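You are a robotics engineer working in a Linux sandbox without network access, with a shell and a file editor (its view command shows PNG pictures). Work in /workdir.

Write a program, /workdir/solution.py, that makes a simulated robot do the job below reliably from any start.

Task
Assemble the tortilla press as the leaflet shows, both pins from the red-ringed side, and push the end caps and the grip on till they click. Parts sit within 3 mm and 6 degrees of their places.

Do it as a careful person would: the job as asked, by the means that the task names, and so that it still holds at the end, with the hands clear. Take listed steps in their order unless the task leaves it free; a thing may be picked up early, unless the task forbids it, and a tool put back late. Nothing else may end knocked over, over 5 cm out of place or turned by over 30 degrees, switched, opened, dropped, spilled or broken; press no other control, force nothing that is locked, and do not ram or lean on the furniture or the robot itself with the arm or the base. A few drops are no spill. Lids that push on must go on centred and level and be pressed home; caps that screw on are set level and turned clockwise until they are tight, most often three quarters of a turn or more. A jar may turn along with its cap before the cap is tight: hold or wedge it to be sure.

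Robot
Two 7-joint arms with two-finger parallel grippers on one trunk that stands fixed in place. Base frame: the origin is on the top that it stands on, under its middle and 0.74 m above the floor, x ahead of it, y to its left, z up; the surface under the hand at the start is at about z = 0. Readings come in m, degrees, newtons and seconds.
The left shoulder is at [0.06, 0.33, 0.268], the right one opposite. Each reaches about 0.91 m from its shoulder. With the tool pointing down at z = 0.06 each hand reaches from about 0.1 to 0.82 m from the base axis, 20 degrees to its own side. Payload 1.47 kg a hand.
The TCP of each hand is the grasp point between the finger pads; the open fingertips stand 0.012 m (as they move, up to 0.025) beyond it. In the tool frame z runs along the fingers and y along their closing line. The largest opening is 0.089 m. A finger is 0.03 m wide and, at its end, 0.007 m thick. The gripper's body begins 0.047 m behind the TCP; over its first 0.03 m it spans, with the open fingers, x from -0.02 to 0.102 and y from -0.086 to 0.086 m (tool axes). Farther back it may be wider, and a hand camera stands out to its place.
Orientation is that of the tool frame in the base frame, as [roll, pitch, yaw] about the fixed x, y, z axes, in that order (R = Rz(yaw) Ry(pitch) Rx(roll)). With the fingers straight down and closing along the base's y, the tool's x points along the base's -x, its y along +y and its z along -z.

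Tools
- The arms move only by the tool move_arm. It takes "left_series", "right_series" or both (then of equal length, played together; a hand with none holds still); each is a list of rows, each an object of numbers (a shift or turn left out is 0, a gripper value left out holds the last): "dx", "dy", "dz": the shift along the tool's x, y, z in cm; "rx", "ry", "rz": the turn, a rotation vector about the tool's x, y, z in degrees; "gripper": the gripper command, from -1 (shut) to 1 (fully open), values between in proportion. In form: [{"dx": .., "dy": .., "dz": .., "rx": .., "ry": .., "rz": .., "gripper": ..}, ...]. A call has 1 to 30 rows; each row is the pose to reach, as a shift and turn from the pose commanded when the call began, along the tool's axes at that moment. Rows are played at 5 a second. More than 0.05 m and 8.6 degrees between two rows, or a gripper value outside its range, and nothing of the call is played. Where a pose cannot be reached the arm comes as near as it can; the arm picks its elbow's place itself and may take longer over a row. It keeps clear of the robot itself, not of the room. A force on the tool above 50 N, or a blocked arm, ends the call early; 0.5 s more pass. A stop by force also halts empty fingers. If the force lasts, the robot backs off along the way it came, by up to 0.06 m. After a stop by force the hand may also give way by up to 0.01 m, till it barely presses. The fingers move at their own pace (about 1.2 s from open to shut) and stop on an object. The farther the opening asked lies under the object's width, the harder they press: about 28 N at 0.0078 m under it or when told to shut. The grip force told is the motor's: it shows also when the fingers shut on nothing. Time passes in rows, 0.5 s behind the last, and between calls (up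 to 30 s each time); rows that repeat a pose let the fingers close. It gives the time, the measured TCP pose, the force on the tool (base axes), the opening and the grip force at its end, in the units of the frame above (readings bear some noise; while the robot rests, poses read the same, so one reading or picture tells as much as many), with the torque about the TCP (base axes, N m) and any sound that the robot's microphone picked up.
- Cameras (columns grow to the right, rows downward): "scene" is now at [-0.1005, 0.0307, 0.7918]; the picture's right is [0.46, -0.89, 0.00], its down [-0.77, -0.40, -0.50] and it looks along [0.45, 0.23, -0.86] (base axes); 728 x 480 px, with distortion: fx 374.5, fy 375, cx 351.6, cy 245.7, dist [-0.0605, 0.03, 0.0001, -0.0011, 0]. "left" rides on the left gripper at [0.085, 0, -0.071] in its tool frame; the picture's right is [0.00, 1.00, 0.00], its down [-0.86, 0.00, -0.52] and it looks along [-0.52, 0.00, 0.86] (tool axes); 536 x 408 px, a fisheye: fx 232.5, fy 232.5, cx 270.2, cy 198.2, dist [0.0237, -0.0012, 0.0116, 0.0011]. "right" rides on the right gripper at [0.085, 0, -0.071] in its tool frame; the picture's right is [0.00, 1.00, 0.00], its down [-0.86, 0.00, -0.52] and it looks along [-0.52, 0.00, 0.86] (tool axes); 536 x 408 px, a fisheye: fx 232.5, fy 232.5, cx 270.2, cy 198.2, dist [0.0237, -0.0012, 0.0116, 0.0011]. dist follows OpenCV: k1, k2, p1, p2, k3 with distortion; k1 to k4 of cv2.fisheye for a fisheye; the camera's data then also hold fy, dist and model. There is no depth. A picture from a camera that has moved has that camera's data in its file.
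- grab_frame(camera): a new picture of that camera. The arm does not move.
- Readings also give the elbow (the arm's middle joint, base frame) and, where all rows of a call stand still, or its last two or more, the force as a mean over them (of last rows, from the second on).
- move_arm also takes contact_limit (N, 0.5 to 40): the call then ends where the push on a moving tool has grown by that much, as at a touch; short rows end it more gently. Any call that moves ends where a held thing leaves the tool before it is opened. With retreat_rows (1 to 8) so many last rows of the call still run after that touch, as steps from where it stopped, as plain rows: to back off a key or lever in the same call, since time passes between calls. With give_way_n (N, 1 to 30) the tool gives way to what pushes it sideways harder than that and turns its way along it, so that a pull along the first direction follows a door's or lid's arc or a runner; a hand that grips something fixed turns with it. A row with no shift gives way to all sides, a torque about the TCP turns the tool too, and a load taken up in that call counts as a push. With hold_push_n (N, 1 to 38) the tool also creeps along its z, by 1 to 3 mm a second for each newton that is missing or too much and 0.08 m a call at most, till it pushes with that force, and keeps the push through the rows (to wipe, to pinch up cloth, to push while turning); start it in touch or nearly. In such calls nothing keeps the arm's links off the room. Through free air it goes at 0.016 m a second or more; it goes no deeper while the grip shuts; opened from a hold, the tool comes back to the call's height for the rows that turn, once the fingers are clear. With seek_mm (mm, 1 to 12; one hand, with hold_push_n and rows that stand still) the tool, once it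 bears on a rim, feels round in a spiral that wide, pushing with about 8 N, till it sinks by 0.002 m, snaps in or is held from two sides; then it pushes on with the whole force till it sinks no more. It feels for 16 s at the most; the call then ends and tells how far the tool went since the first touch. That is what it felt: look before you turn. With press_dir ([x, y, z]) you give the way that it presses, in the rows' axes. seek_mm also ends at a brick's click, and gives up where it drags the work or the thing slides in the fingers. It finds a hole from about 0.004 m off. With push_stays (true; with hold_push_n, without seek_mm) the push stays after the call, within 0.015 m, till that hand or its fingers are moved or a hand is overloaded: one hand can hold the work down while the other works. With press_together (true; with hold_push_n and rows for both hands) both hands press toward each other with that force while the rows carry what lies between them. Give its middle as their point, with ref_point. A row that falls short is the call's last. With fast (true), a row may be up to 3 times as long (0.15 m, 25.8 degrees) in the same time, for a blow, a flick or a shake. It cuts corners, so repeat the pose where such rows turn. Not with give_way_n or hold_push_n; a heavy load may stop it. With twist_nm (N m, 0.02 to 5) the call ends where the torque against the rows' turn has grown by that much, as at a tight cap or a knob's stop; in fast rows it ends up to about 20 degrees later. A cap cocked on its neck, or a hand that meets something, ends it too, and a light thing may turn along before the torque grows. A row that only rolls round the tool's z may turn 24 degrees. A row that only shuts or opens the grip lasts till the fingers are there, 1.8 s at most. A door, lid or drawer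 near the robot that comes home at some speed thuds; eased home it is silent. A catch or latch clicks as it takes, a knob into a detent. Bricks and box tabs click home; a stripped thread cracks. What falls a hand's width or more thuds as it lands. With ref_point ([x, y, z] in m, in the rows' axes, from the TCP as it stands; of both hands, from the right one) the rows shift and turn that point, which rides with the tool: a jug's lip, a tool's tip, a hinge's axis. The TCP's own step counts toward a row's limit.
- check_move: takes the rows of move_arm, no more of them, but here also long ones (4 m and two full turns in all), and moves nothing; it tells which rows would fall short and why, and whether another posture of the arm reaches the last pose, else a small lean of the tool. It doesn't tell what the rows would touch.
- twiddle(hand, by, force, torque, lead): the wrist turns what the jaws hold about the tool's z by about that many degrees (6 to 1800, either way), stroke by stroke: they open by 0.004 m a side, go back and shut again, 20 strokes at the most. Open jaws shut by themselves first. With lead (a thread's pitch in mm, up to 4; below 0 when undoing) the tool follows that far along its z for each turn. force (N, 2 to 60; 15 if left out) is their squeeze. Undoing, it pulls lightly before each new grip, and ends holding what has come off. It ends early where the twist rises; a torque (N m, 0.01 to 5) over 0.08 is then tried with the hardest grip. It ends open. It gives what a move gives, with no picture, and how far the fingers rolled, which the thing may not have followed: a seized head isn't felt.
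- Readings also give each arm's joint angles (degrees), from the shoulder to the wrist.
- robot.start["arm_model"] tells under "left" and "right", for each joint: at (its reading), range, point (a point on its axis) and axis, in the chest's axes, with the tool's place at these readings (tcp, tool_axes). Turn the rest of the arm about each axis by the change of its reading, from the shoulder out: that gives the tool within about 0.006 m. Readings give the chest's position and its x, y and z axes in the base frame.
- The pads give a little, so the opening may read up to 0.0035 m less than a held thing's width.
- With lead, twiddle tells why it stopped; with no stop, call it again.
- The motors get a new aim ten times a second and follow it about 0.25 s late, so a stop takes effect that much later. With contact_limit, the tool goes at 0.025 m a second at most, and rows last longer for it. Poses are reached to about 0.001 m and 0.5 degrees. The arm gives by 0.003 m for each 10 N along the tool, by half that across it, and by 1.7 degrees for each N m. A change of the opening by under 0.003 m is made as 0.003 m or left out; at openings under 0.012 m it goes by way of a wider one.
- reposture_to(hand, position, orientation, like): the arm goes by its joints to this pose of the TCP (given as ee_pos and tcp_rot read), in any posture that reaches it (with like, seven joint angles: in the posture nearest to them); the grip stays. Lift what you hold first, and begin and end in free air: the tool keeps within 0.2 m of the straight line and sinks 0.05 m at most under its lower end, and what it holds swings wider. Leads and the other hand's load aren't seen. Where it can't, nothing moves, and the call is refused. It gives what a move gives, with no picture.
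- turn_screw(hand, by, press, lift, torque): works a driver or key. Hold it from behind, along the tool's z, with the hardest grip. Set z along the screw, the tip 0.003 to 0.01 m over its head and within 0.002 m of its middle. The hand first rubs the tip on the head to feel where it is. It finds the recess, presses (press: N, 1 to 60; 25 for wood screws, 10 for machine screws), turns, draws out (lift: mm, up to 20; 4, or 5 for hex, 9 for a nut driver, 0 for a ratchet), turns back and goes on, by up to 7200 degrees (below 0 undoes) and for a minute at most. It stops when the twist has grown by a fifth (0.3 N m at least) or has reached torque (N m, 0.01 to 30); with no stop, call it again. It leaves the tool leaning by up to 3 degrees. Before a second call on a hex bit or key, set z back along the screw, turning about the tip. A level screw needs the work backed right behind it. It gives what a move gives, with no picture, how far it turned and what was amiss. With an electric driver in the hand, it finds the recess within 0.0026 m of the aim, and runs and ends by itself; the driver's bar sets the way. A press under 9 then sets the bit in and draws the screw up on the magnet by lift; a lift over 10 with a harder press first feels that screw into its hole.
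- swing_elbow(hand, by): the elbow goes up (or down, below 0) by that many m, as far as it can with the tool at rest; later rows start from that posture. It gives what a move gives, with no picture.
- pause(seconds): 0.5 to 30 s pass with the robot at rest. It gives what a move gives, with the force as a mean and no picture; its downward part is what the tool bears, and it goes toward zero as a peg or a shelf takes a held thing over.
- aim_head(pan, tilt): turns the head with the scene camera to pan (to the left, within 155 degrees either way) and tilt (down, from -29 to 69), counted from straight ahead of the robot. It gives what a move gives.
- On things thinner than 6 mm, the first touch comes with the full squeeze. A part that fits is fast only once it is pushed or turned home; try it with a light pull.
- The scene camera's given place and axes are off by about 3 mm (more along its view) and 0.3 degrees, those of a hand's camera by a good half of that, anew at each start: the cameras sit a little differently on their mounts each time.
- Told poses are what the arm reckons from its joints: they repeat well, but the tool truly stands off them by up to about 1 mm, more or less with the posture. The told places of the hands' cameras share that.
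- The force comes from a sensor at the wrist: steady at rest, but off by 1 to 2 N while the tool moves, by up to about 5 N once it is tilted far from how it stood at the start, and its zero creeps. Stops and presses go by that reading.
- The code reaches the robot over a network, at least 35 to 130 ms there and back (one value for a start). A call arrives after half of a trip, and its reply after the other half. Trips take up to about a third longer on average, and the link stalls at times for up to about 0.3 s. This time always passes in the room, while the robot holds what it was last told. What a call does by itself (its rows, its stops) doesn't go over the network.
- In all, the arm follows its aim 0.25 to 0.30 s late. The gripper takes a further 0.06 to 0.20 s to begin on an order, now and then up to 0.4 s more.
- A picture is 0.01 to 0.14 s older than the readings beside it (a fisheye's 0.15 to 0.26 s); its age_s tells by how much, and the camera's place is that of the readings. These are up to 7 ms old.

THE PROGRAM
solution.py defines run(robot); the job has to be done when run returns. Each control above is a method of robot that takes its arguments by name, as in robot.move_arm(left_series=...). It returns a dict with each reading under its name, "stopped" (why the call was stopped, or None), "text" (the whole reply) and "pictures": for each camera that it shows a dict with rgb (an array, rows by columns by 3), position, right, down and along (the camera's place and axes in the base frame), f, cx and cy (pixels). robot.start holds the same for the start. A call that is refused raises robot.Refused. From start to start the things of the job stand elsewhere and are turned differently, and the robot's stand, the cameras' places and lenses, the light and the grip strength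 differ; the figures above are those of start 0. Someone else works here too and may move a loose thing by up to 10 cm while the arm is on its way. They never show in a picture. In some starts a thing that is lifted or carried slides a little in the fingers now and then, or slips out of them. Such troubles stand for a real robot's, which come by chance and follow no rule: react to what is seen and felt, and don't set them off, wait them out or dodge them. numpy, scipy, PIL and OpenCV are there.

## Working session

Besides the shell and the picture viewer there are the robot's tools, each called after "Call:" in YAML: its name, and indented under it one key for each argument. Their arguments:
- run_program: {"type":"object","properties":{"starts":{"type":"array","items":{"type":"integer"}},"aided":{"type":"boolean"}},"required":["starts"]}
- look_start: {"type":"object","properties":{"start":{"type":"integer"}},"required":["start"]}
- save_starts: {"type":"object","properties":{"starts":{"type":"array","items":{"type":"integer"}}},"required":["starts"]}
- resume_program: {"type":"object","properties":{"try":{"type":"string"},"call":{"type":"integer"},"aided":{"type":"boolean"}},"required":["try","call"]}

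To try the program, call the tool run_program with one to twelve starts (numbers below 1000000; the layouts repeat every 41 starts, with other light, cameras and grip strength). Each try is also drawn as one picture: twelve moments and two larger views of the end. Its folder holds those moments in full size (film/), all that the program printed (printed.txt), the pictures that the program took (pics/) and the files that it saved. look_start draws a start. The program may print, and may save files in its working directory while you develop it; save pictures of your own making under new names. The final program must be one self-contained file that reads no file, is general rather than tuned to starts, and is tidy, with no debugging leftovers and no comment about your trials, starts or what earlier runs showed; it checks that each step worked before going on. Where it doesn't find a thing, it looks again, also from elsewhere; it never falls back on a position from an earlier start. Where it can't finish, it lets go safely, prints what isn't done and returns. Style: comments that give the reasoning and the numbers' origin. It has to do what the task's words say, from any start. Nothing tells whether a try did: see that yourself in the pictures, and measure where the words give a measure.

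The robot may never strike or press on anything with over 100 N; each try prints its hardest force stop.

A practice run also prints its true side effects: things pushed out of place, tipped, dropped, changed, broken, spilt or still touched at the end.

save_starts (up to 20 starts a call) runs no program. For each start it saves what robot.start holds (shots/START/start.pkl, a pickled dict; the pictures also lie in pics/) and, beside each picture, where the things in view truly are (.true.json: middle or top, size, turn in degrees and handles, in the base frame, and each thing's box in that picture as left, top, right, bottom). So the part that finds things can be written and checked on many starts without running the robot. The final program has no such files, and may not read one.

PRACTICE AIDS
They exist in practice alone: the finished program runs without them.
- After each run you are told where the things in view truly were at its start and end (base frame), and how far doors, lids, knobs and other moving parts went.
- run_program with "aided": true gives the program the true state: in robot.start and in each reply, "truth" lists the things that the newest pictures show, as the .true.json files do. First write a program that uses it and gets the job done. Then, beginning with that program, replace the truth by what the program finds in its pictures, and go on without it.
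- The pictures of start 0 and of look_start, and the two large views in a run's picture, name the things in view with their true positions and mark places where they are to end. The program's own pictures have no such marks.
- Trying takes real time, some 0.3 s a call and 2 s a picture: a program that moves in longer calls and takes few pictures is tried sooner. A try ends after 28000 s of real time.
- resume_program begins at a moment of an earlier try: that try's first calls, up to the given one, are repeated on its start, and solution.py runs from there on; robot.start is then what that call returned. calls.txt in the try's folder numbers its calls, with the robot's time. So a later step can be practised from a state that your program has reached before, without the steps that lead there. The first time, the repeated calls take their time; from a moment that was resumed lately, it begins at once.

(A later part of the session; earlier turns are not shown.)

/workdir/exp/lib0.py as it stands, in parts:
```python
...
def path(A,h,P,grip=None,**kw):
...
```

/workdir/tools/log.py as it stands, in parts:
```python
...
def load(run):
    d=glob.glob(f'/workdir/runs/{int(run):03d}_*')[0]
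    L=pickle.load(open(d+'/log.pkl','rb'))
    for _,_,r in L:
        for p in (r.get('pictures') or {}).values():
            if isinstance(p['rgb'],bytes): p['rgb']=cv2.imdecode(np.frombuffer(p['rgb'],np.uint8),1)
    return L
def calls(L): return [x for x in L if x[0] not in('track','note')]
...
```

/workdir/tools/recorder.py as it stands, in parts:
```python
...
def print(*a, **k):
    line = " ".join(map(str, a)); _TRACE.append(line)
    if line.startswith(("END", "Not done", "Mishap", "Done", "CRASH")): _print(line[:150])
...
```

```bash
cd /workdir && cat src/e_search.py src/f_body.py; cat tools/recorder.py tools/build.py tools/log.py
```

```text
# ----------------------------------------------------------------------------
# Searching: the pictures are laid onto the table and compared with each thing's footprint
# ----------------------------------------------------------------------------

NOT_WOOD, RED, BLACK = range(3)


class Plan:
    """What the pictures show of a level plane, seen from above. `frame` is its middle."""

    def __init__(self, pictures, frame, half, cell=3 * MM, screens=()):
        self.frame, self.cell = frame, cell
        x, y = np.meshgrid(*(np.arange(-int(h / cell), int(h / cell) + 1) * cell for h in half))
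        self.points = apply(frame, np.stack([x, y, 0 * x], -1))
        total, weights = np.zeros(x.shape + (3,), np.float32), np.zeros(x.shape, np.float32)
        bodies = [apply(T, solid.corners) for shape, T in screens for solid in shape.solids]
        for picture in pictures:
            pixels = picture.project(self.points)
            # The picture that has the most pixels for a spot decides it almost alone.
            weight = picture.density(self.points, UP) ** 3 * picture.shows(pixels, picture.covered(bodies))
            total += weight[..., None] * picture.sample(picture.colours, pixels)
            weights += weight
        self.seen, self.density = weights > 0, np.cbrt(weights)
        self.colours = total / np.maximum(weights, 1e-30)[..., None]

    def footprint(self, shape, T, size, tone=None):
        """The cells that a shape at T covers, in a square round the plan's origin."""
        mask = np.zeros((2 * size + 1,) * 2, np.uint8)
        for solid in shape.solids:
            if tone in (None, solid.tone):
                corners = apply(T, solid.corners)[:, :2] / self.cell + size
                cv2.fillConvexPoly(mask, cv2.convexHull(np.round(16 * corners).astype(np.int32)), 1, shift=4)
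        return mask

    def matches(self, shape, middle, channel, allowed, count, step):
        """The likeliest places of a shape's middle: where its colour fills its footprint and not the fringe
        around it. Gives (score, x, y, yaws), with the better yaws first."""
        size = int(np.linalg.norm(shape.corners - middle, axis=1).max() / self.cell) + 6
        yaws, scores = np.arange(0, 360, step), []
        for yaw in yaws:
            inside = self.footprint(shape, turn("z", yaw) @ pose(-middle), size, "red" if channel == RED else None)
            fringe = cv2.dilate(inside, np.ones((9, 9), np.uint8)) - cv2.dilate(inside, np.ones((3, 3), np.uint8))
            kernel = (inside / inside.sum() - fringe / fringe.sum()).astype(np.float32)
            scores.append(cv2.filter2D(self.colours[..., channel], -1, kernel, borderType=cv2.BORDER_CONSTANT))
        scores = np.array(scores)
        best, found = np.where(allowed, scores.max(0), -1), []
        for _ in range(count):
            row, column = np.unravel_index(best.argmax(), best.shape)
            by_yaw = scores[:, row, column]
            peaks = np.flatnonzero((by_yaw >= np.roll(by_yaw, 1)) & (by_yaw >= np.roll(by_yaw, -1)))
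            found.append((float(best[row, column]), *self.points[row, column, :2],
                          yaws[peaks[np.argsort(-by_yaw[peaks])]] + yaw_of(self.frame)))
            apart = max(0.02, 0.5 * (shape.high - shape.low)[:2].min())
            best[np.linalg.norm(self.points - self.points[row, column], axis=-1) < apart] = -1
        return found


def best_run(values):
    """The stretch of values with the largest sum."""
    sums = np.r_[0, np.cumsum(values)]
    end = np.argmax(sums - np.minimum.accumulate(sums))
    return slice(np.argmin(sums[:end + 1]), end)


class Table:
    """The top: the rectangle that holds the most wood and the least of anything else."""

    def __init__(self, pictures):
        plan = Plan(pictures, shift(0.3, 0, 0), (1.2, 1.2), 6 * MM)
        # Things on the table hide much of it, so what isn't wood counts for less.
        votes = np.where(plan.seen, np.where(plan.colours[..., NOT_WOOD] < 0.3, 1.0, -0.25), -0.01)
        middle, most = len(votes) // 2, -np.inf
        for angle in range(90):
            turned = cv2.warpAffine(votes, cv2.getRotationMatrix2D((middle, middle), angle, 1), votes.shape,
                                    borderValue=-1)
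            rows = slice(middle - 40, middle + 40)
            for _ in range(3):
                columns = best_run(turned[rows].sum(0))
                rows = best_run(turned[:, columns].sum(1))
            if turned[rows, columns].sum() > most:
                most = turned[rows, columns].sum()
                ends = (np.array([[columns.start, rows.start], [columns.stop, rows.stop]]) - middle - 0.5) * plan.cell
                self.frame = plan.frame @ turn("z", angle) @ shift(*ends.mean(0))
                self.half = (ends[1] - ends[0]) / 2

    def inside(self, points):
        """How far the points are from the nearest edge (below 0 beyond it)."""
        return np.min(self.half - np.abs(apply(inv(self.frame), points)[..., :2]), -1)

    def face(self, leaflet):
        """Turns the frame's y to the wall, which is behind the leaflet."""
        quarters = round(wrap(yaw_of(leaflet) - yaw_of(self.frame)) / 90)
        self.frame, self.half = self.frame @ turn("z", 90 * quarters), np.roll(self.half, quarters)

    def from_wall(self, points):
        return self.half[1] - apply(inv(self.frame), points)[..., 1]


def find_leaflet(pictures, table):
    """Its lower edge is the only long straight border of the wood inside the table."""
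    plan = Plan(pictures, table.frame, table.half, 5 * MM)
    strip, fits = Shape([box((-210, 210), (-25, 25), (0, 1), "white")], (), 500), []
    for score, x, y, yaws in plan.matches(strip, 0 * UP, NOT_WOOD, table.inside(plan.points) > 0.09, 4, 3):
        for yaw in (yaws[0], yaws[0] + 180):
            T = flat(x, y, yaw) @ shift(0, 0.072, 0)
            if T[:2, 1] @ (x, y) > 0:
                fits.append(Fit(LEAFLET, T, pictures, (20, 20, 0, 0, 0, 5), 16))
                fits[-1].score *= score
    return max(fits, key=lambda fit: fit.score)


# ----------------------------------------------------------------------------
# The robot's own body (lengths from its arm_model; girths from its pictures, rounded up)
# ----------------------------------------------------------------------------

SHOULDER = {"left": np.array([0.06, 0.33, 0.268]), "right": np.array([0.06, -0.33, 0.268])}
OTHER = {"left": "right", "right": "left"}
OPEN = 0.0889               # the widest opening
UPPER_ARM, FOREARM = 0.2977, 0.3512
FOREARM_KINK = np.radians(12.75)    # between the forearm's tube and the line from elbow to wrist
COLUMN = Shape([lathe("z", (0, 0, 0), [(0, 66), (20, 66)], "white", 12),
                lathe("z", (0, 0, 0), [(20, 50), (190, 50)], "white", 12),
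                lathe("z", (0, 0, 0), [(190, 60), (230, 72), (330, 72)], "white", 12)], (), 50)
POLE = Shape([lathe("z", (0, 0, 0), [(0, 56), (40, 56)], "black", 12),
              box((-130, 65), (-25, 25), (0, 100), "black"),
              Solid([ring("z", (x, 0, 0), z, 30, 12) for x, z in ((0, 40), (-150, 700))], "black")], (), 50)

# A hand's camera in its tool frame, and the outline of the wide open fingers as it sees them (mm).
CAMERA = pose((0.085, 0, -0.0703), turn("y", -31.164)[:3, :3] @ turn("z", 90)[:3, :3])
FINGER_EDGES = Shape([], [edge for s in (1, -1) for ends in (
    [(-15, 44.75, -20), (-15, 44.8, 9)], [(-12, 44.7, 11.5), (11, 44.7, 11.5)], [(15, 47, 11.23), (15, 50.2, 11.23)],
    [(15, 52.2, 3), (15, 52.2, 10)], [(15, 53.3, -19), (15, 52.6, -3)])
    for edge in mark(np.multiply(ends, (1, s, 1)) - CAMERA[:3, 3] / MM, (1, 0, -1))], 1.0)


def fingertip(opening):
    """How far the fingertips stand beyond the TCP: they swing on links of 55 mm."""
    return np.sqrt(0.055 ** 2 - (opening / 2 - 0.009) ** 2) - 0.030


def upright(p, yaw, lean=0.0):
    """A tool pose with the fingers down and the camera towards yaw; leaning lowers the camera."""
    return pose(p) @ turn("z", yaw) @ turn("y", lean) @ turn("x", 180)


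def hand_balls(opening):
    """Balls (x, y, z, radius) that fill the hand, in the tool frame. The fingers' come first."""
    h, t = opening / 2 / MM, fingertip(opening) / MM
    half = [(x, h + 4, t - back, 4.5) for x in (-11, 0, 11) for back in (4, 13, 24)]
    half += [(x, h + 9, t - 23, 8) for x in (-6, 6)]
    half += [(0, h + 20, t - 44, 22), (0, h / 2 + 28, t / 2 - 60, 25), (0, 15, -84, 42), (0, 12, -115, 45)]
    balls = [(x, s * y, z, r) for x, y, z, r in half for s in (1, -1)]
    balls += [(82, 0, -72, 28), (62, 0, -105, 28), (45, 0, -135, 28), (0, 0, -155, 50), (0, 0, -200, 50),
              (0, 0, -247, 52)]
    return np.array(balls) * MM


def hand_outline(opening):
    """Convex pieces (points in the tool frame) of what a hand's camera sees of its own hand."""
    h, t = opening / 2 / MM, fingertip(opening) / MM
    pad = [(x, h + y, t - back) for x in (-15, 15) for y in (0, 8) for back in (0, 36)]
    back = [(x, h + y, t - back) for x in (-12, 12) for y in (4, 15) for back in (17, 40)]
    knuckle = [(x, h + y, t - back) for x in (-16, 16) for y, back in ((4, 36), (8, 31), (20, 33), (4, 50))]
    link = knuckle + [(x, y, -62) for x in (-16, 16) for y in (h / 2 + 4, 44 + h / 2)]
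    pieces = [np.array(piece) * (1, s, 1) for piece in (pad, back, link) for s in (1, -1)]
    pieces += [np.array([(x, y, z) for x, z in ((20, -47), (60, -90)) for y in (k, k + 20)])
               for k in range(-60, 60, 20)]
    return [piece * MM for piece in pieces]


FINGER_BALLS, HAND_BALLS = 26, len(hand_balls(OPEN))
ARM_BALLS = HAND_BALLS + 10


class Posture:
    """An arm at one or more tool poses. Unless its place is given, the elbow stands as high as it can."""

    def __init__(self, side, poses, opening=OPEN, elbow=None):
        self.poses = np.reshape(poses, (-1, 4, 4))
        self.shoulder, self.opening = SHOULDER[side], opening
        x, z, tcp = self.poses[:, :3, 0], self.poses[:, :3, 2], self.poses[:, :3, 3]
        # The wrist's middle lies 247 mm behind the TCP and 76 mm aside, towards the elbow.
        top = tcp - 0.247 * z
        out = unit(across((top - self.shoulder) * (1, 1, 0), z))
        for _ in range(3):
            self.wrist = top - 0.076 * out
            line = unit(self.wrist - self.shoulder)
            span = dot(self.wrist - self.shoulder, line)
            cos = np.clip((UPPER_ARM ** 2 + span ** 2 - FOREARM ** 2) / (2 * UPPER_ARM * span), -1, 1)
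            self.elbow = self.shoulder + UPPER_ARM * (cos * line + np.sqrt(1 - cos ** 2) * unit(across(UP, line)))
            if elbow is not None:
                self.elbow = np.tile(elbow, (len(z), 1))
            self.tube = unit(self.wrist - self.elbow)
            outer = unit(across(self.elbow - self.shoulder, self.tube))
            self.tube = np.cos(FOREARM_KINK) * self.tube - np.sin(FOREARM_KINK) * outer
            bent = across(self.tube, z)
            out = unit(bent) * np.where(dot(bent, out) < 0, -1, 1)
        self.span = span[:, 0]
        self.bend = np.degrees(np.arctan2(dot(self.tube, out), dot(self.tube, z)))[:, 0]
        self.roll = np.degrees(np.arctan2(dot(np.cross(x, out), z), dot(x, out)))[:, 0]

    def slack(self):
        """How far (m) each pose is inside the reach. The arm stretches to 0.649 m and folds to 0.132 m
        from shoulder to wrist, and a wrist that is nearly straight would spin round."""
        return np.minimum(np.minimum(0.640 - self.span, self.span - 0.150), (self.bend - 10) * 0.004)

    def balls(self):
        """Middles (poses x balls x 3) and radii, from the fingers to the upper arm."""
        hand = hand_balls(self.opening)
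        middles = hand[:, :3] @ self.poses[:, :3, :3].transpose(0, 2, 1) + self.poses[:, None, :3, 3]
        links = [self.wrist - back * self.tube for back in (0, 0.07, 0.14, 0.21, 0.28)]
        links += [self.shoulder + share * (self.elbow - self.shoulder) for share in (1, 0.75, 0.5, 0.25, 0)]
        radii = [0.06, 0.06, 0.055, 0.055, 0.065, 0.09, 0.07, 0.07, 0.085, 0.10]
        return np.concatenate([middles, np.stack(links, 1)], 1), np.r_[hand[:, 3], radii]


def apart(balls, others):
    """The narrowest gap between two arms, for each pose of the one and each of the other."""
    (middles, radii), (other_middles, other_radii) = balls, others
    middles, radii = middles[:, FINGER_BALLS - 4:], radii[FINGER_BALLS - 4:]
    other_middles, other_radii = other_middles[:, FINGER_BALLS - 4:], other_radii[FINGER_BALLS - 4:]
    away = np.linalg.norm(middles[:, None, :, None] - other_middles[None, :, None, :], axis=-1)
    return (away - radii[:, None] - other_radii).min((2, 3))


# ---- development only ----
import pickle as _pickle, time as _time, traceback as _tb
_TRACE, _print = [], print
def print(*a, **k):
    line = " ".join(map(str, a)); _TRACE.append(line)
    if line.startswith(("END", "Not done", "Mishap", "Done", "CRASH")): _print(line[:150])
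_LOG, _REC = [], {"truth": None, "n": 0, "t": 0}


class _Recorder:
    def __init__(self, robot):
        self._robot, self.start, self.Refused = robot, robot.start, robot.Refused
        _LOG.append(("start", {}, robot.start))

    def __getattr__(self, name):
        def call(**kw):
            try:
                reply = getattr(self._robot, name)(**kw)
            except self.Refused as e:
                _LOG.append((name, kw, {"refused": str(e)})); print("   REFUSED", name, e)
                raise
            _LOG.append((name, kw, reply)); _REC["n"] += 1
            _REC["t"] = reply.get("time_s", _REC["t"])
            odd = {k: str(v)[:150] for k, v in reply.items() if v and ("reach" in k or "short" in k or k in ("stopped", "heard"))}
            if name == "move_arm":
                side = "left" if "left_series" in kw else "right"
                if odd or "contact_limit" in kw:
                    print(f"   #{_REC['n']} t={_REC['t']} {side[0]} lim={kw.get('contact_limit')} F={reply[side+'_wrist_force']} w={reply[side+'_opening']}", " ".join("TOUCH" if "as was asked" in v else "LEFT" if "left the tool" in v else f"{k}={v}" for k, v in odd.items()))
            elif name == "swing_elbow": print("   swing", kw, reply[kw["hand"] + "_joint angles"])
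            return reply
        return call


def _show(T):
    return "(%.1f %.1f %.1f | %.1f %.1f %.1f)" % (*(T[:3, 3] * 1000), *Rotation.from_matrix(T[:3, :3]).as_euler("xyz", True))


def _trace(cls, name, after=None):
    inner = getattr(cls, name)
    def outer(self, *a, **k):
        label = " ".join(x.name if isinstance(x, Thing) else x.side if isinstance(x, Arm) else "" for x in a).strip()
        if after is None: print(f"#{_REC['n']} t={_REC['t']} {name} {label}")
        r = inner(self, *a, **k)
        if after is not None: after(self, r, *a)
        return r
    setattr(cls, name, outer)


_fits = []
_fit_init = Fit.__init__
def _fit(self, *a, **k):
    _fit_init(self, *a, **k); _fits.append(self); del _fits[:-4]
Fit.__init__ = _fit
_track = Sight.track
def _track2(self, thing, picture, *a, **k):
    T = thing.pose; r = _track(self, thing, picture, *a, **k)
    _LOG.append(("track", {"name": thing.name, "n": _REC["n"], "before": T, "after": thing.pose, "frame": picture.frame, "held": isinstance(thing.carrier, Arm), "screens": [(t.name, t.pose) for t in self.room.things if t is not thing], "blind": np.packbits(picture.blind)}, {}))
    print(f"   #{_REC['n']} track {thing.name}{' held' if isinstance(thing.carrier, Arm) else ''} {r} {_fits[-2].score:.2f}/{_fits[-1].score:.2f} n={_fits[-1].count:.0f} d={_show(inv(T) @ thing.pose)}")
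    return r
Sight.track = _track2
def _searched(self, r, things, *a):
    print(f"   #{_REC['n']} search", "; ".join(t.name + (" MISSING" if t in r else _show(t.pose)) for t in things))
_trace(Sight, "search", _searched)
_trace(Sight, "hole", lambda self, r, *a: print("   hole", r) if r is not None else None)
_trace(Job, "let_go", lambda self, r, *a: print("   left at", _show(r)))
_trace(Job, "lower", lambda self, r, *a: print("   lowered to %.1f" % (r * 1000)))
_trace(Job, "slide", lambda self, r, *a: print("   short by %.1f" % (r * 1000)))
_pick = Job.pick
def _pick2(self, arm, part, G):
    print(f"#{_REC['n']} t={_REC['t']} pick {part.name} {arm.side} lean {np.degrees(np.arccos(-G[2, 2])):.0f} at {_show(part.pose)}")
    return _pick(self, arm, part, G)
Job.pick = _pick2
for _c, _ns in ((Job, "lay present click_cap make_reachable recover"), (Sight, "find inspect")):
    for _n in _ns.split():
        if hasattr(_c, _n): _trace(_c, _n)
_run = run


def run(robot):
    np.set_printoptions(precision=4, suppress=True, linewidth=200)
    t = _time.process_time()
    try:
        _run(_Recorder(robot))
    except Exception:
        print("CRASH", _tb.format_exc().splitlines()[-1]); print(_tb.format_exc())
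    finally:
        print(f"END calls={_REC['n']} t={_REC['t']} cpu={_time.process_time() - t:.0f}")
        for _, _, r in _LOG:
            for d in (r.get("pictures") or {}).values():
                if not isinstance(d["rgb"], bytes): d["rgb"] = cv2.imencode(".png", np.ascontiguousarray(d["rgb"]))[1].tobytes()
        open("trace.txt", "w").write("\n".join(_TRACE) + "\n")
        with open("log.pkl", "wb") as f:
            _pickle.dump(_LOG, f)
import glob,sys
s=''.join(open(f).read() for f in sorted(glob.glob('/workdir/src/*.py')))
if 'final' not in sys.argv: s+=open('/workdir/tools/recorder.py').read()
open('/workdir/solution.py','w').write(s); compile(s,'solution.py','exec'); print(len(s.splitlines()),'lines')
import pickle,sys,glob,cv2,numpy as np
def load(run):
    d=glob.glob(f'/workdir/runs/{int(run):03d}_*')[0]
    L=pickle.load(open(d+'/log.pkl','rb'))
    for _,_,r in L:
        for p in (r.get('pictures') or {}).values():
            if isinstance(p['rgb'],bytes): p['rgb']=cv2.imdecode(np.frombuffer(p['rgb'],np.uint8),1)
    return L
def calls(L): return [x for x in L if x[0] not in('track','note')]
if __name__=='__main__':
    C=calls(load(sys.argv[1]))
    for i in range(int(sys.argv[2]),min(len(C),int(sys.argv[3])+1)):
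        n,kw,r=C[i]
        side='left' if 'left_series' in kw or kw.get('hand')=='left' else 'right'
        if n=='move_arm':
            rows=kw[side+'_series']; l=rows[-1]
            print(i,side[0],len(rows),[round(v,2) for v in l.values()],{k:v for k,v in kw.items() if 'series' not in k},'->',r.get(side+'_ee_pos'),r.get(side+'_tcp_rot'),'w',r.get(side+'_opening'),r.get(side+'_grasp_force'),'F',r.get(side+'_wrist_force'),r.get('time_s'),(r.get('stopped') or '')[:60],r.get('heard') or '', r.get(side+'_joint angles') if len(sys.argv)>4 else '')
        else: print(i,n,kw)
```

```bash
cd /workdir && ls runs runs/015_start22 | head -60; grep -n "grip" runs/015_start22/trace.txt | head -30
```

```text
runs:
002_start1
005_start16
006_start22
007_start22
008_start22
009_start22
010_start22
011_start22
012_start22
013_start22
014_start22
015_start22

runs/015_start22:
calls.txt
film
film.png
log.pkl
pics
printed.txt
solution.py
trace.txt
1:   #12 search base(441.7 -161.8 0.0 | 0.0 0.0 -89.5); liner(442.1 -363.1 0.0 | 0.0 0.0 -177.1); plate(451.3 46.9 0.0 | 0.0 0.0 -99.0); lever(430.5 194.7 8.0 | 0.0 0.0 -90.1); grip(354.7 283.1 11.0 | 0.0 0.0 13.5); pin(414.4 -561.0 19.5 | 0.0 0.0 -67.3); pin(469.9 -538.9 19.5 | 0.0 0.0 -70.4); cap(281.4 -445.2 10.0 | 0.0 0.0 62.7); cap(290.6 -390.7 10.0 | 0.0 0.0 -117.1)
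132:#160 t=286.3 inspect grip
133:   #162 search grip(354.1 282.7 11.0 | 0.0 0.0 13.0)
135:#164 t=291.8 pick grip right lean 0 at (354.0 282.2 11.0 | 0.0 0.0 13.0)
137:   #168 track grip True 1.00/1.00 n=91 d=(0.3 -0.5 0.0 | 0.0 0.0 -0.2)
141:   #175 track grip held True 0.99/0.99 n=71 d=(-0.2 -0.1 0.1 | -0.0 0.3 -0.1)
146:   #182 track grip held True 0.99/0.99 n=70 d=(0.0 -0.0 0.1 | -0.0 0.0 -0.1)
151:Mishap: the grip didn't click
153:#191 t=343.9 pick grip right lean 0 at (381.9 -162.6 63.0 | 0.0 0.0 0.3)
154:   #193 track grip True 0.87/0.87 n=84 d=(1.4 -0.6 -0.0 | 0.0 0.0 -0.1)
158:   #200 track grip held True 0.65/0.97 n=73 d=(-0.7 -0.3 -9.1 | -0.0 6.7 -0.2)
161:   #202 track grip held True 0.98/1.00 n=74 d=(0.0 -0.0 -0.1 | -0.0 0.1 -0.1)
166:   #209 track grip held True 0.98/1.00 n=74 d=(-0.0 -0.0 -0.1 | -0.0 0.1 -0.1)
171:Mishap: the grip didn't click
173:#218 t=380.9 pick grip right lean 0 at (384.9 -162.6 63.2 | 0.0 0.0 0.7)
174:   #220 track grip True 0.87/0.87 n=84 d=(2.1 -0.5 -0.0 | 0.0 0.0 0.3)
178:   #227 track grip held True 0.66/0.92 n=73 d=(-1.1 -0.5 -9.9 | -0.0 7.5 -0.4)
181:   #229 track grip held True 0.95/1.00 n=74 d=(0.0 -0.1 -0.1 | -0.0 0.1 -0.1)
186:   #236 track grip held True 0.95/1.00 n=74 d=(-0.0 -0.0 -0.1 | -0.0 0.1 -0.1)
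191:Mishap: the grip didn't click
193:#245 t=415.9 pick grip left lean 12 at (388.4 -162.4 63.2 | 0.0 0.0 1.0)
194:   #248 track grip True 0.56/0.53 n=80 d=(2.6 -1.4 -0.0 | 0.0 0.0 -1.0)
196:Mishap: the fingers didn't close on the grip
198:#254 t=431.4 inspect grip
199:   #257 search grip(336.4 -155.1 11.0 | 0.0 0.0 15.6)
200:   #259 search grip MISSING
201:#259 t=438.7 find grip
202:   #261 search grip(337.8 -168.5 11.0 | 0.0 0.0 3.8)
203:   #263 search grip(336.5 -157.0 11.0 | 0.0 0.0 14.3)
207:#268 t=449.6 pick grip left lean 12 at (336.8 -155.9 11.0 | 0.0 0.0 14.8)
```

View /workdir/start0/pics/000_scene.png

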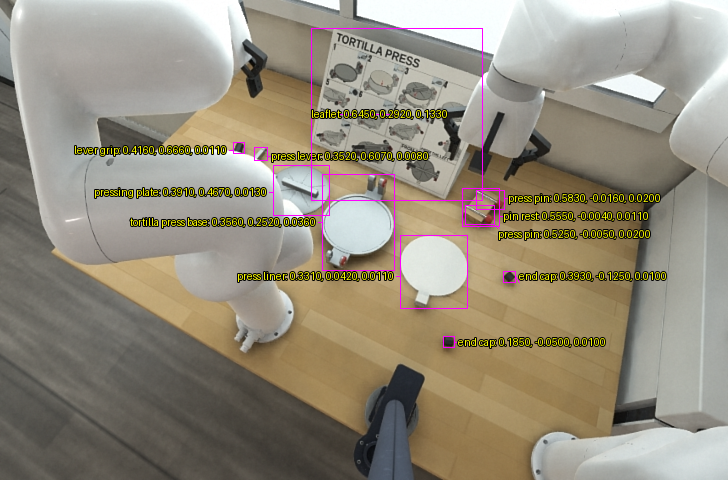

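```bash
cd /workdir && python3 tools/log.py 15 172 190 | cut -c1-330; python3 - <<'E'
import sys; sys.path.insert(0,'tools')
from log import *
C=calls(load(15))
for i in (181,183,184,185):
    r=C[i][2]
    print(i, {k:r.get(k) for k in ('left_wrist_force','right_wrist_force','left_ee_pos','right_ee_pos','left_ft_torque','left_opening')})
print(C[184][2]['text'][:1500])
E
```

```text
172 r 4 [0.0, 0.0, -4.5, 0.0, 0.0, 0.0] {} -> [0.3051, 0.2706, 0.0726] [179.9, 0.0, 12.9] w 0.0228 27.9 F [-0.1, 0.2, -0.2] 309.1   
173 r 16 [-13.72, 41.23, -4.06, -0.0, -0.0, 12.65] {} -> [0.2624, -0.1612, 0.112] [180.0, 0.3, 0.3] w 0.0228 27.9 F [-0.1, 0.3, -0.1] 313.0   
174 r 6 [0.0, -0.0, 3.41, 0.0, 0.0, 0.0] {'contact_limit': 5} -> [0.262, -0.1618, 0.0788] [-179.8, 0.1, 0.3] w 0.0228 27.7 F [-0.1, 0.3, -0.1] 315.2   
175 grab_frame {'camera': 'right'}
176 r 2 [0.16, 0.09, -0.04, -0.22, 0.35, -0.05] {'contact_limit': 5} -> [0.2644, -0.1622, 0.0788] [179.9, -0.2, 0.3] w 0.0228 27.8 F [-0.3, 0.2, -0.1] 316.6   
177 l 29 [-65.08, -6.35, 15.13, 0.0, 0.0, -150.22, -0.21] {} -> [0.5562, -0.1358, 0.1277] [-179.9, 0.1, -89.6] w 0.0351 0.0 F [0.5, -0.2, 0.2] 323.3   
178 grab_frame {'camera': 'left'}
179 l 6 [-0.16, 0.04, 4.89, -0.16, 0.1, -0.34] {'contact_limit': 6} -> [0.5561, -0.1338, 0.0792] [179.7, -0.2, -89.1] w 0.0351 0.1 F [0.1, 0.0, -0.3] 326.3   
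180 l 1 [0.0, 0.0, 0.0, 0.0, 0.0, 0.0, -1.0] {} -> [0.5554, -0.1339, 0.0795] [179.6, -0.2, -89.1] w 0.0207 27.9 F [-0.9, 0.3, -0.1] 327.8   
181 l 1 [0.0, 0.0, 0.0, 0.0, 0.0, 0.0] {} -> [0.5554, -0.1339, 0.0795] [179.7, -0.2, -89.1] w 0.0207 27.7 F [-0.9, 0.1, 0.1] 328.6   
182 grab_frame {'camera': 'right'}
183 r 2 [-0.05, 0.06, -0.07, 0.15, 0.04, -0.23] {'contact_limit': 5} -> [0.2635, -0.1632, 0.0797] [179.9, -0.2, 0.3] w 0.0228 27.4 F [-0.2, 0.3, -0.1] 330.0   
184 r 21 [7.7, 0.02, 0.04, 0.0, 0.0, 0.0] {'contact_limit': 26} -> [0.3334, -0.1641, 0.0768] [179.5, 0.9, 0.6] w 0.0228 27.9 F [-15.2, 0.0, 2.2] 334.9   
185 r 2 [-0.3, -0.0, 0.0, 0.0, 0.0, 0.0] {} -> [0.3331, -0.1644, 0.077] [179.7, 0.5, 0.5] w 0.0228 27.5 F [-9.1, 0.0, -0.9] 335.9   
186 r 1 [0.0, 0.0, 0.0, 0.0, 0.0, 0.0, -0.21] {} -> [0.3379, -0.1632, 0.0801] [-179.9, -0.6, 0.5] w 0.0351 0.1 F [0.0, 0.2, -0.1] 337.2   
187 l 1 [0.0, 0.0, 0.0, 0.0, 0.0, 0.0, -0.21] {} -> [0.5554, -0.1341, 0.0792] [179.6, 0.2, -89.0] w 0.0345 0.1 F [0.3, 0.1, -0.5] 338.4   
188 l 5 [0.0, 0.0, -6.0, 0.0, 0.0, 0.0] {} -> [0.5552, -0.1344, 0.1391] [179.6, 0.1, -89.0] w 0.0345 0.0 F [0.2, -0.2, -0.3] 340.1   
189 r 4 [0.06, -0.01, -6.0, 0.0, 0.0, 0.0] {} -> [0.3375, -0.163, 0.1401] [-179.9, -0.6, 0.5] w 0.0351 0.1 F [-0.1, 0.2, 0.1] 341.6   
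190 l 1 [0.0, 0.0, 0.0, 0.0, 0.0, 0.0, 0.09] {} -> [0.5561, -0.1335, 0.1389] [179.6, 0.2, -89.0] w 0.0483 0.0 F [0.4, -0.2, -0.5] 342.6   
181 {'left_wrist_force': [-0.9, 0.1, 0.1], 'right_wrist_force': [-0.2, 0.2, -0.1], 'left_ee_pos': [0.5554, -0.1339, 0.0795], 'right_ee_pos': [0.2644, -0.1622, 0.0788], 'left_ft_torque': [0.01, 0.03, -0.02], 'left_opening': 0.0207}
183 {'left_wrist_force': [-0.9, -0.3, 0.0], 'right_wrist_force': [-0.2, 0.3, -0.1], 'left_ee_pos': [0.5554, -0.1339, 0.0795], 'right_ee_pos': [0.2635, -0.1632, 0.0797], 'left_ft_torque': [0.07, 0.02, 0.0], 'left_opening': 0.0207}
184 {'left_wrist_force': [3.3, -0.8, -0.5], 'right_wrist_force': [-15.2, 0.0, 2.2], 'left_ee_pos': [0.5579, -0.1329, 0.0796], 'right_ee_pos': [0.3334, -0.1641, 0.0768], 'left_ft_torque': [0.02, -0.02, -0.03], 'left_opening': 0.0207}
185 {'left_wrist_force': [3.3, -0.7, -0.6], 'right_wrist_force': [-9.1, 0.0, -0.9], 'left_ee_pos': [0.5579, -0.1329, 0.0796], 'right_ee_pos': [0.3331, -0.1644, 0.077], 'left_ft_torque': [0.0, -0.01, -0.01], 'left_opening': 0.0207}
time_s: 334.9
left_ee_pos: [0.5579, -0.1329, 0.0796]
left_tcp_rot: [179.9, -0.2, -89.0]
left_wrist_force: [3.3, -0.8, -0.5]
left_ft_torque: [0.02, -0.02, -0.03]
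left_opening: 0.0207
left_grasp_force: 27.8
left_joint angles: [30.7, 53.5, 20.8, 64.2, -18.1, 65.2, -37.8]
left_elbow: [0.278, 0.179, 0.4031]
right_ee_pos: [0.3334, -0.1641, 0.0768]
right_tcp_rot: [179.5, 0.9, 0.6]
right_wrist_force: [-15.2, 0.0, 2.2]
right_ft_torque: [-0.04, 0.19, 0.07]
right_opening: 0.0228
right_grasp_force: 27.9
right_joint angles: [20.0, -11.8, 11.9, 157.6, 4.3, 35.1, 27.5]
right_elbow: [0.047, -0.3229, 0.5649]
right joints allow a turn about the tool's z of: [190.0, -210.0]
chest position: [0.0001, 0.0003, 0.268]
chest axes: [[1.0, 0.0, 0.0], [0.0, 1.0, 0.0], [0.0, 0.0, 1.0]]
head pan, tilt: [45.0, 59.9]
```

View /workdir/runs/015_start22/film.png

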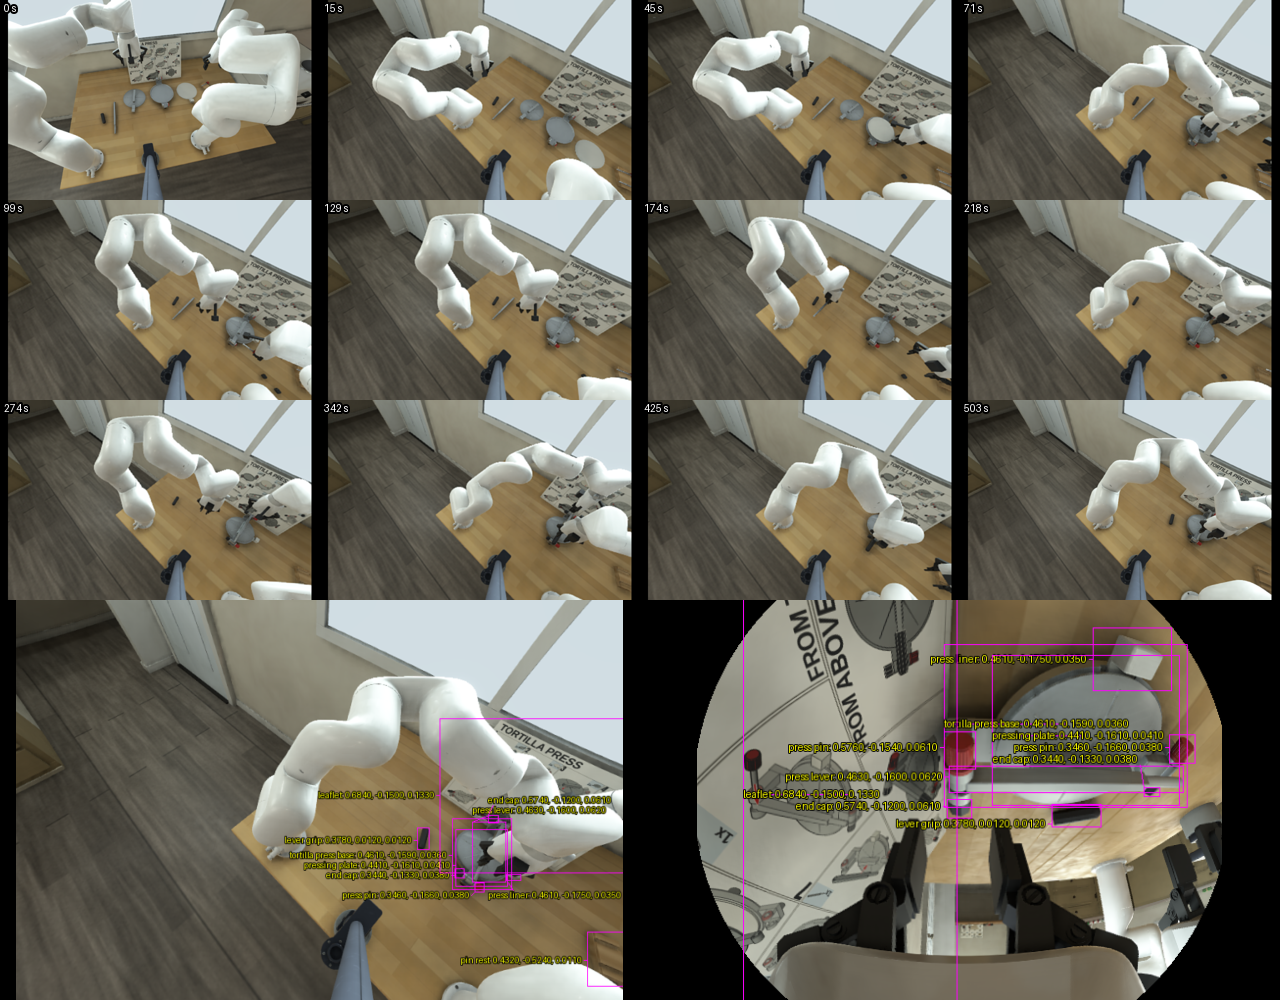

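```bash
cd /workdir && grep -n "meet" runs/015_start22/trace.txt | cut -c1-300; sed -n '/pick plate/,/left at/p' runs/015_start22/trace.txt | cut -c1-170; sed -n '/pick pin/,/click_cap/p' runs/015_start22/trace.txt | cut -c1-170 | head -42
```

```text
205:   #267 t=449.6 l lim=None F=[0.3, -0.4, -0.7] w=0.0888 left hand out of reach, approached as far as the arm can=row 7 (row 7: the arm would meet the other arm; short by 0.006 m and 0.0 degrees)
#26 t=51.9 pick plate left lean 0 at (451.3 46.9 0.0 | 0.0 0.0 -99.0)
   #28 track plate True 0.93/0.93 n=350 d=(-0.2 0.2 0.0 | 0.0 0.0 0.2)
   #29 t=59.3 l lim=6 F=[-0.1, -0.4, 1.6] w=0.03 
#32 t=63.1 present left
   #35 t=69.5 l lim=5 F=[0.4, 0.2, -5.0] w=0.0159 
   #36 track plate held True 0.52/0.88 n=307 d=(-0.1 0.1 -6.1 | -0.4 0.0 0.4)
   #36 track base True 0.90/0.90 n=165 d=(-0.6 0.6 -0.3 | 0.0 0.0 0.4)
   #37 t=71.1 l lim=5 F=[0.3, -0.1, -5.2] w=0.0159 
   #38 track plate held True 0.88/0.89 n=307 d=(-0.0 0.0 -0.1 | 0.0 -0.0 0.0)
   #38 track base True 0.90/0.90 n=152 d=(-0.0 0.0 0.0 | 0.0 0.0 -0.0)
   #39 t=72.5 l lim=5 F=[0.3, 0.1, -5.3] w=0.0159 
   #40 t=75.3 l lim=7 F=[1.1, -0.7, 1.1] w=0.0159 
   lowered to -4.0
   #43 track base True 0.86/0.86 n=279 d=(-0.0 0.3 0.1 | 0.0 0.0 -0.1)
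   #43 track plate True 0.81/0.81 n=350 d=(-0.3 0.7 -0.5 | 0.0 0.0 -0.1)
   left at (-0.3 0.7 -0.5 | 0.0 0.0 -0.1)
#45 t=82.0 pick pin right lean 12 at (416.0 -560.8 19.5 | 0.0 0.0 -66.3)
   #47 track pin True 0.92/0.92 n=46 d=(-1.0 -0.3 0.0 | 0.0 0.0 -1.7)
   #48 t=89.7 r lim=6 F=[-0.2, 0.1, -0.1] w=0.0333 
#51 t=93.4 present right
   #54 t=102.5 r lim=5 F=[-0.2, 0.4, -0.5] w=0.0192 
   #55 track pin held True 0.77/0.80 n=107 d=(-0.1 0.0 -0.1 | 0.0 -0.0 -0.1)
   #55 track base True 0.95/0.95 n=117 d=(1.0 -0.7 -0.1 | 0.0 0.0 -0.3)
   #56 t=103.9 r lim=5 F=[-0.3, 0.2, -0.6] w=0.0192 
   #57 t=108.4 r lim=6 F=[-0.9, -0.1, -0.5] w=0.0192 
   short by 0.0
   #60 track base True 0.90/0.90 n=193 d=(-0.0 -0.4 0.1 | 0.0 0.0 -0.1)
   #60 track pin True 0.77/0.84 n=45 d=(0.6 0.1 -1.0 | 0.0 0.0 -0.3)
   left at (0.6 0.1 -1.0 | 0.0 0.0 -0.3)
#60 t=110.9 inspect cap
   #62 search cap(274.8 -461.0 10.0 | 0.0 0.0 -115.0)
   hole 0.820524
#64 t=119.2 pick cap right lean 0 at (275.8 -461.1 10.0 | 0.0 0.0 -114.4)
   #66 track cap True 1.00/1.00 n=39 d=(0.6 -0.6 0.0 | 0.0 0.0 0.4)
   #67 t=125.6 r lim=6 F=[0.3, 0.0, 0.1] w=0.0348 
#70 t=129.4 present right
   swing {'hand': 'right', 'by': 0.05652863295223043} [0.6, -15.4, 41.1, 150.0, 15.1, 43.1, 119.4]
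   #73 t=137.5 r lim=5 F=[0.2, 0.4, 0.0] w=0.0207 
   #74 track cap held True 0.99/1.00 n=24 d=(-0.2 0.0 -0.0 | -0.0 0.0 -0.0)
   #74 track base True 0.90/0.91 n=144 d=(0.7 0.0 0.0 | 0.0 0.0 0.1)
   #75 t=138.8 r lim=5 F=[0.2, 0.5, 0.0] w=0.0207 
   #76 t=140.9 r lim=6 F=[0.0, 4.2, -0.7] w=0.0207 
   short by 0.0
   #79 track base True 0.90/0.90 n=227 d=(0.1 0.2 -0.2 | 0.0 0.0 0.0)
   #79 track cap True 0.98/0.99 n=27 d=(0.3 -0.1 -0.0 | 0.0 0.0 -0.0)
   left at (0.3 -0.1 -0.0 | 0.0 0.0 -0.0)
#79 t=143.6 click_cap pin cap
#119 t=206.7 pick pin right lean 0 at (471.0 -539.6 19.5 | 0.0 0.0 -66.3)
   #121 track pin True 0.95/0.93 n=47 d=(-1.5 -0.3 0.0 | 0.0 0.0 -1.9)
   #122 t=214.1 r lim=6 F=[0.2, 0.2, 0.0] w=0.0333 
#125 t=218.0 present right
   #128 t=225.6 r lim=5 F=[0.1, 0.1, -0.3] w=0.0192 
   #129 track pin held True 0.89/0.89 n=107 d=(0.1 0.0 -0.1 | -0.0 0.1 -0.9)
   #129 track base True 0.91/0.90 n=124 d=(0.5 -1.3 0.0 | 0.0 0.0 -0.3)
   #130 t=227.0 r lim=5 F=[0.2, 0.0, -0.4] w=0.0192 
   #131 t=231.3 r lim=6 F=[0.8, -0.2, -1.5] w=0.0192 
   short by 0.0
   #134 track base True 0.88/0.88 n=227 d=(-0.2 0.1 -0.3 | 0.0 0.0 -0.2)
```

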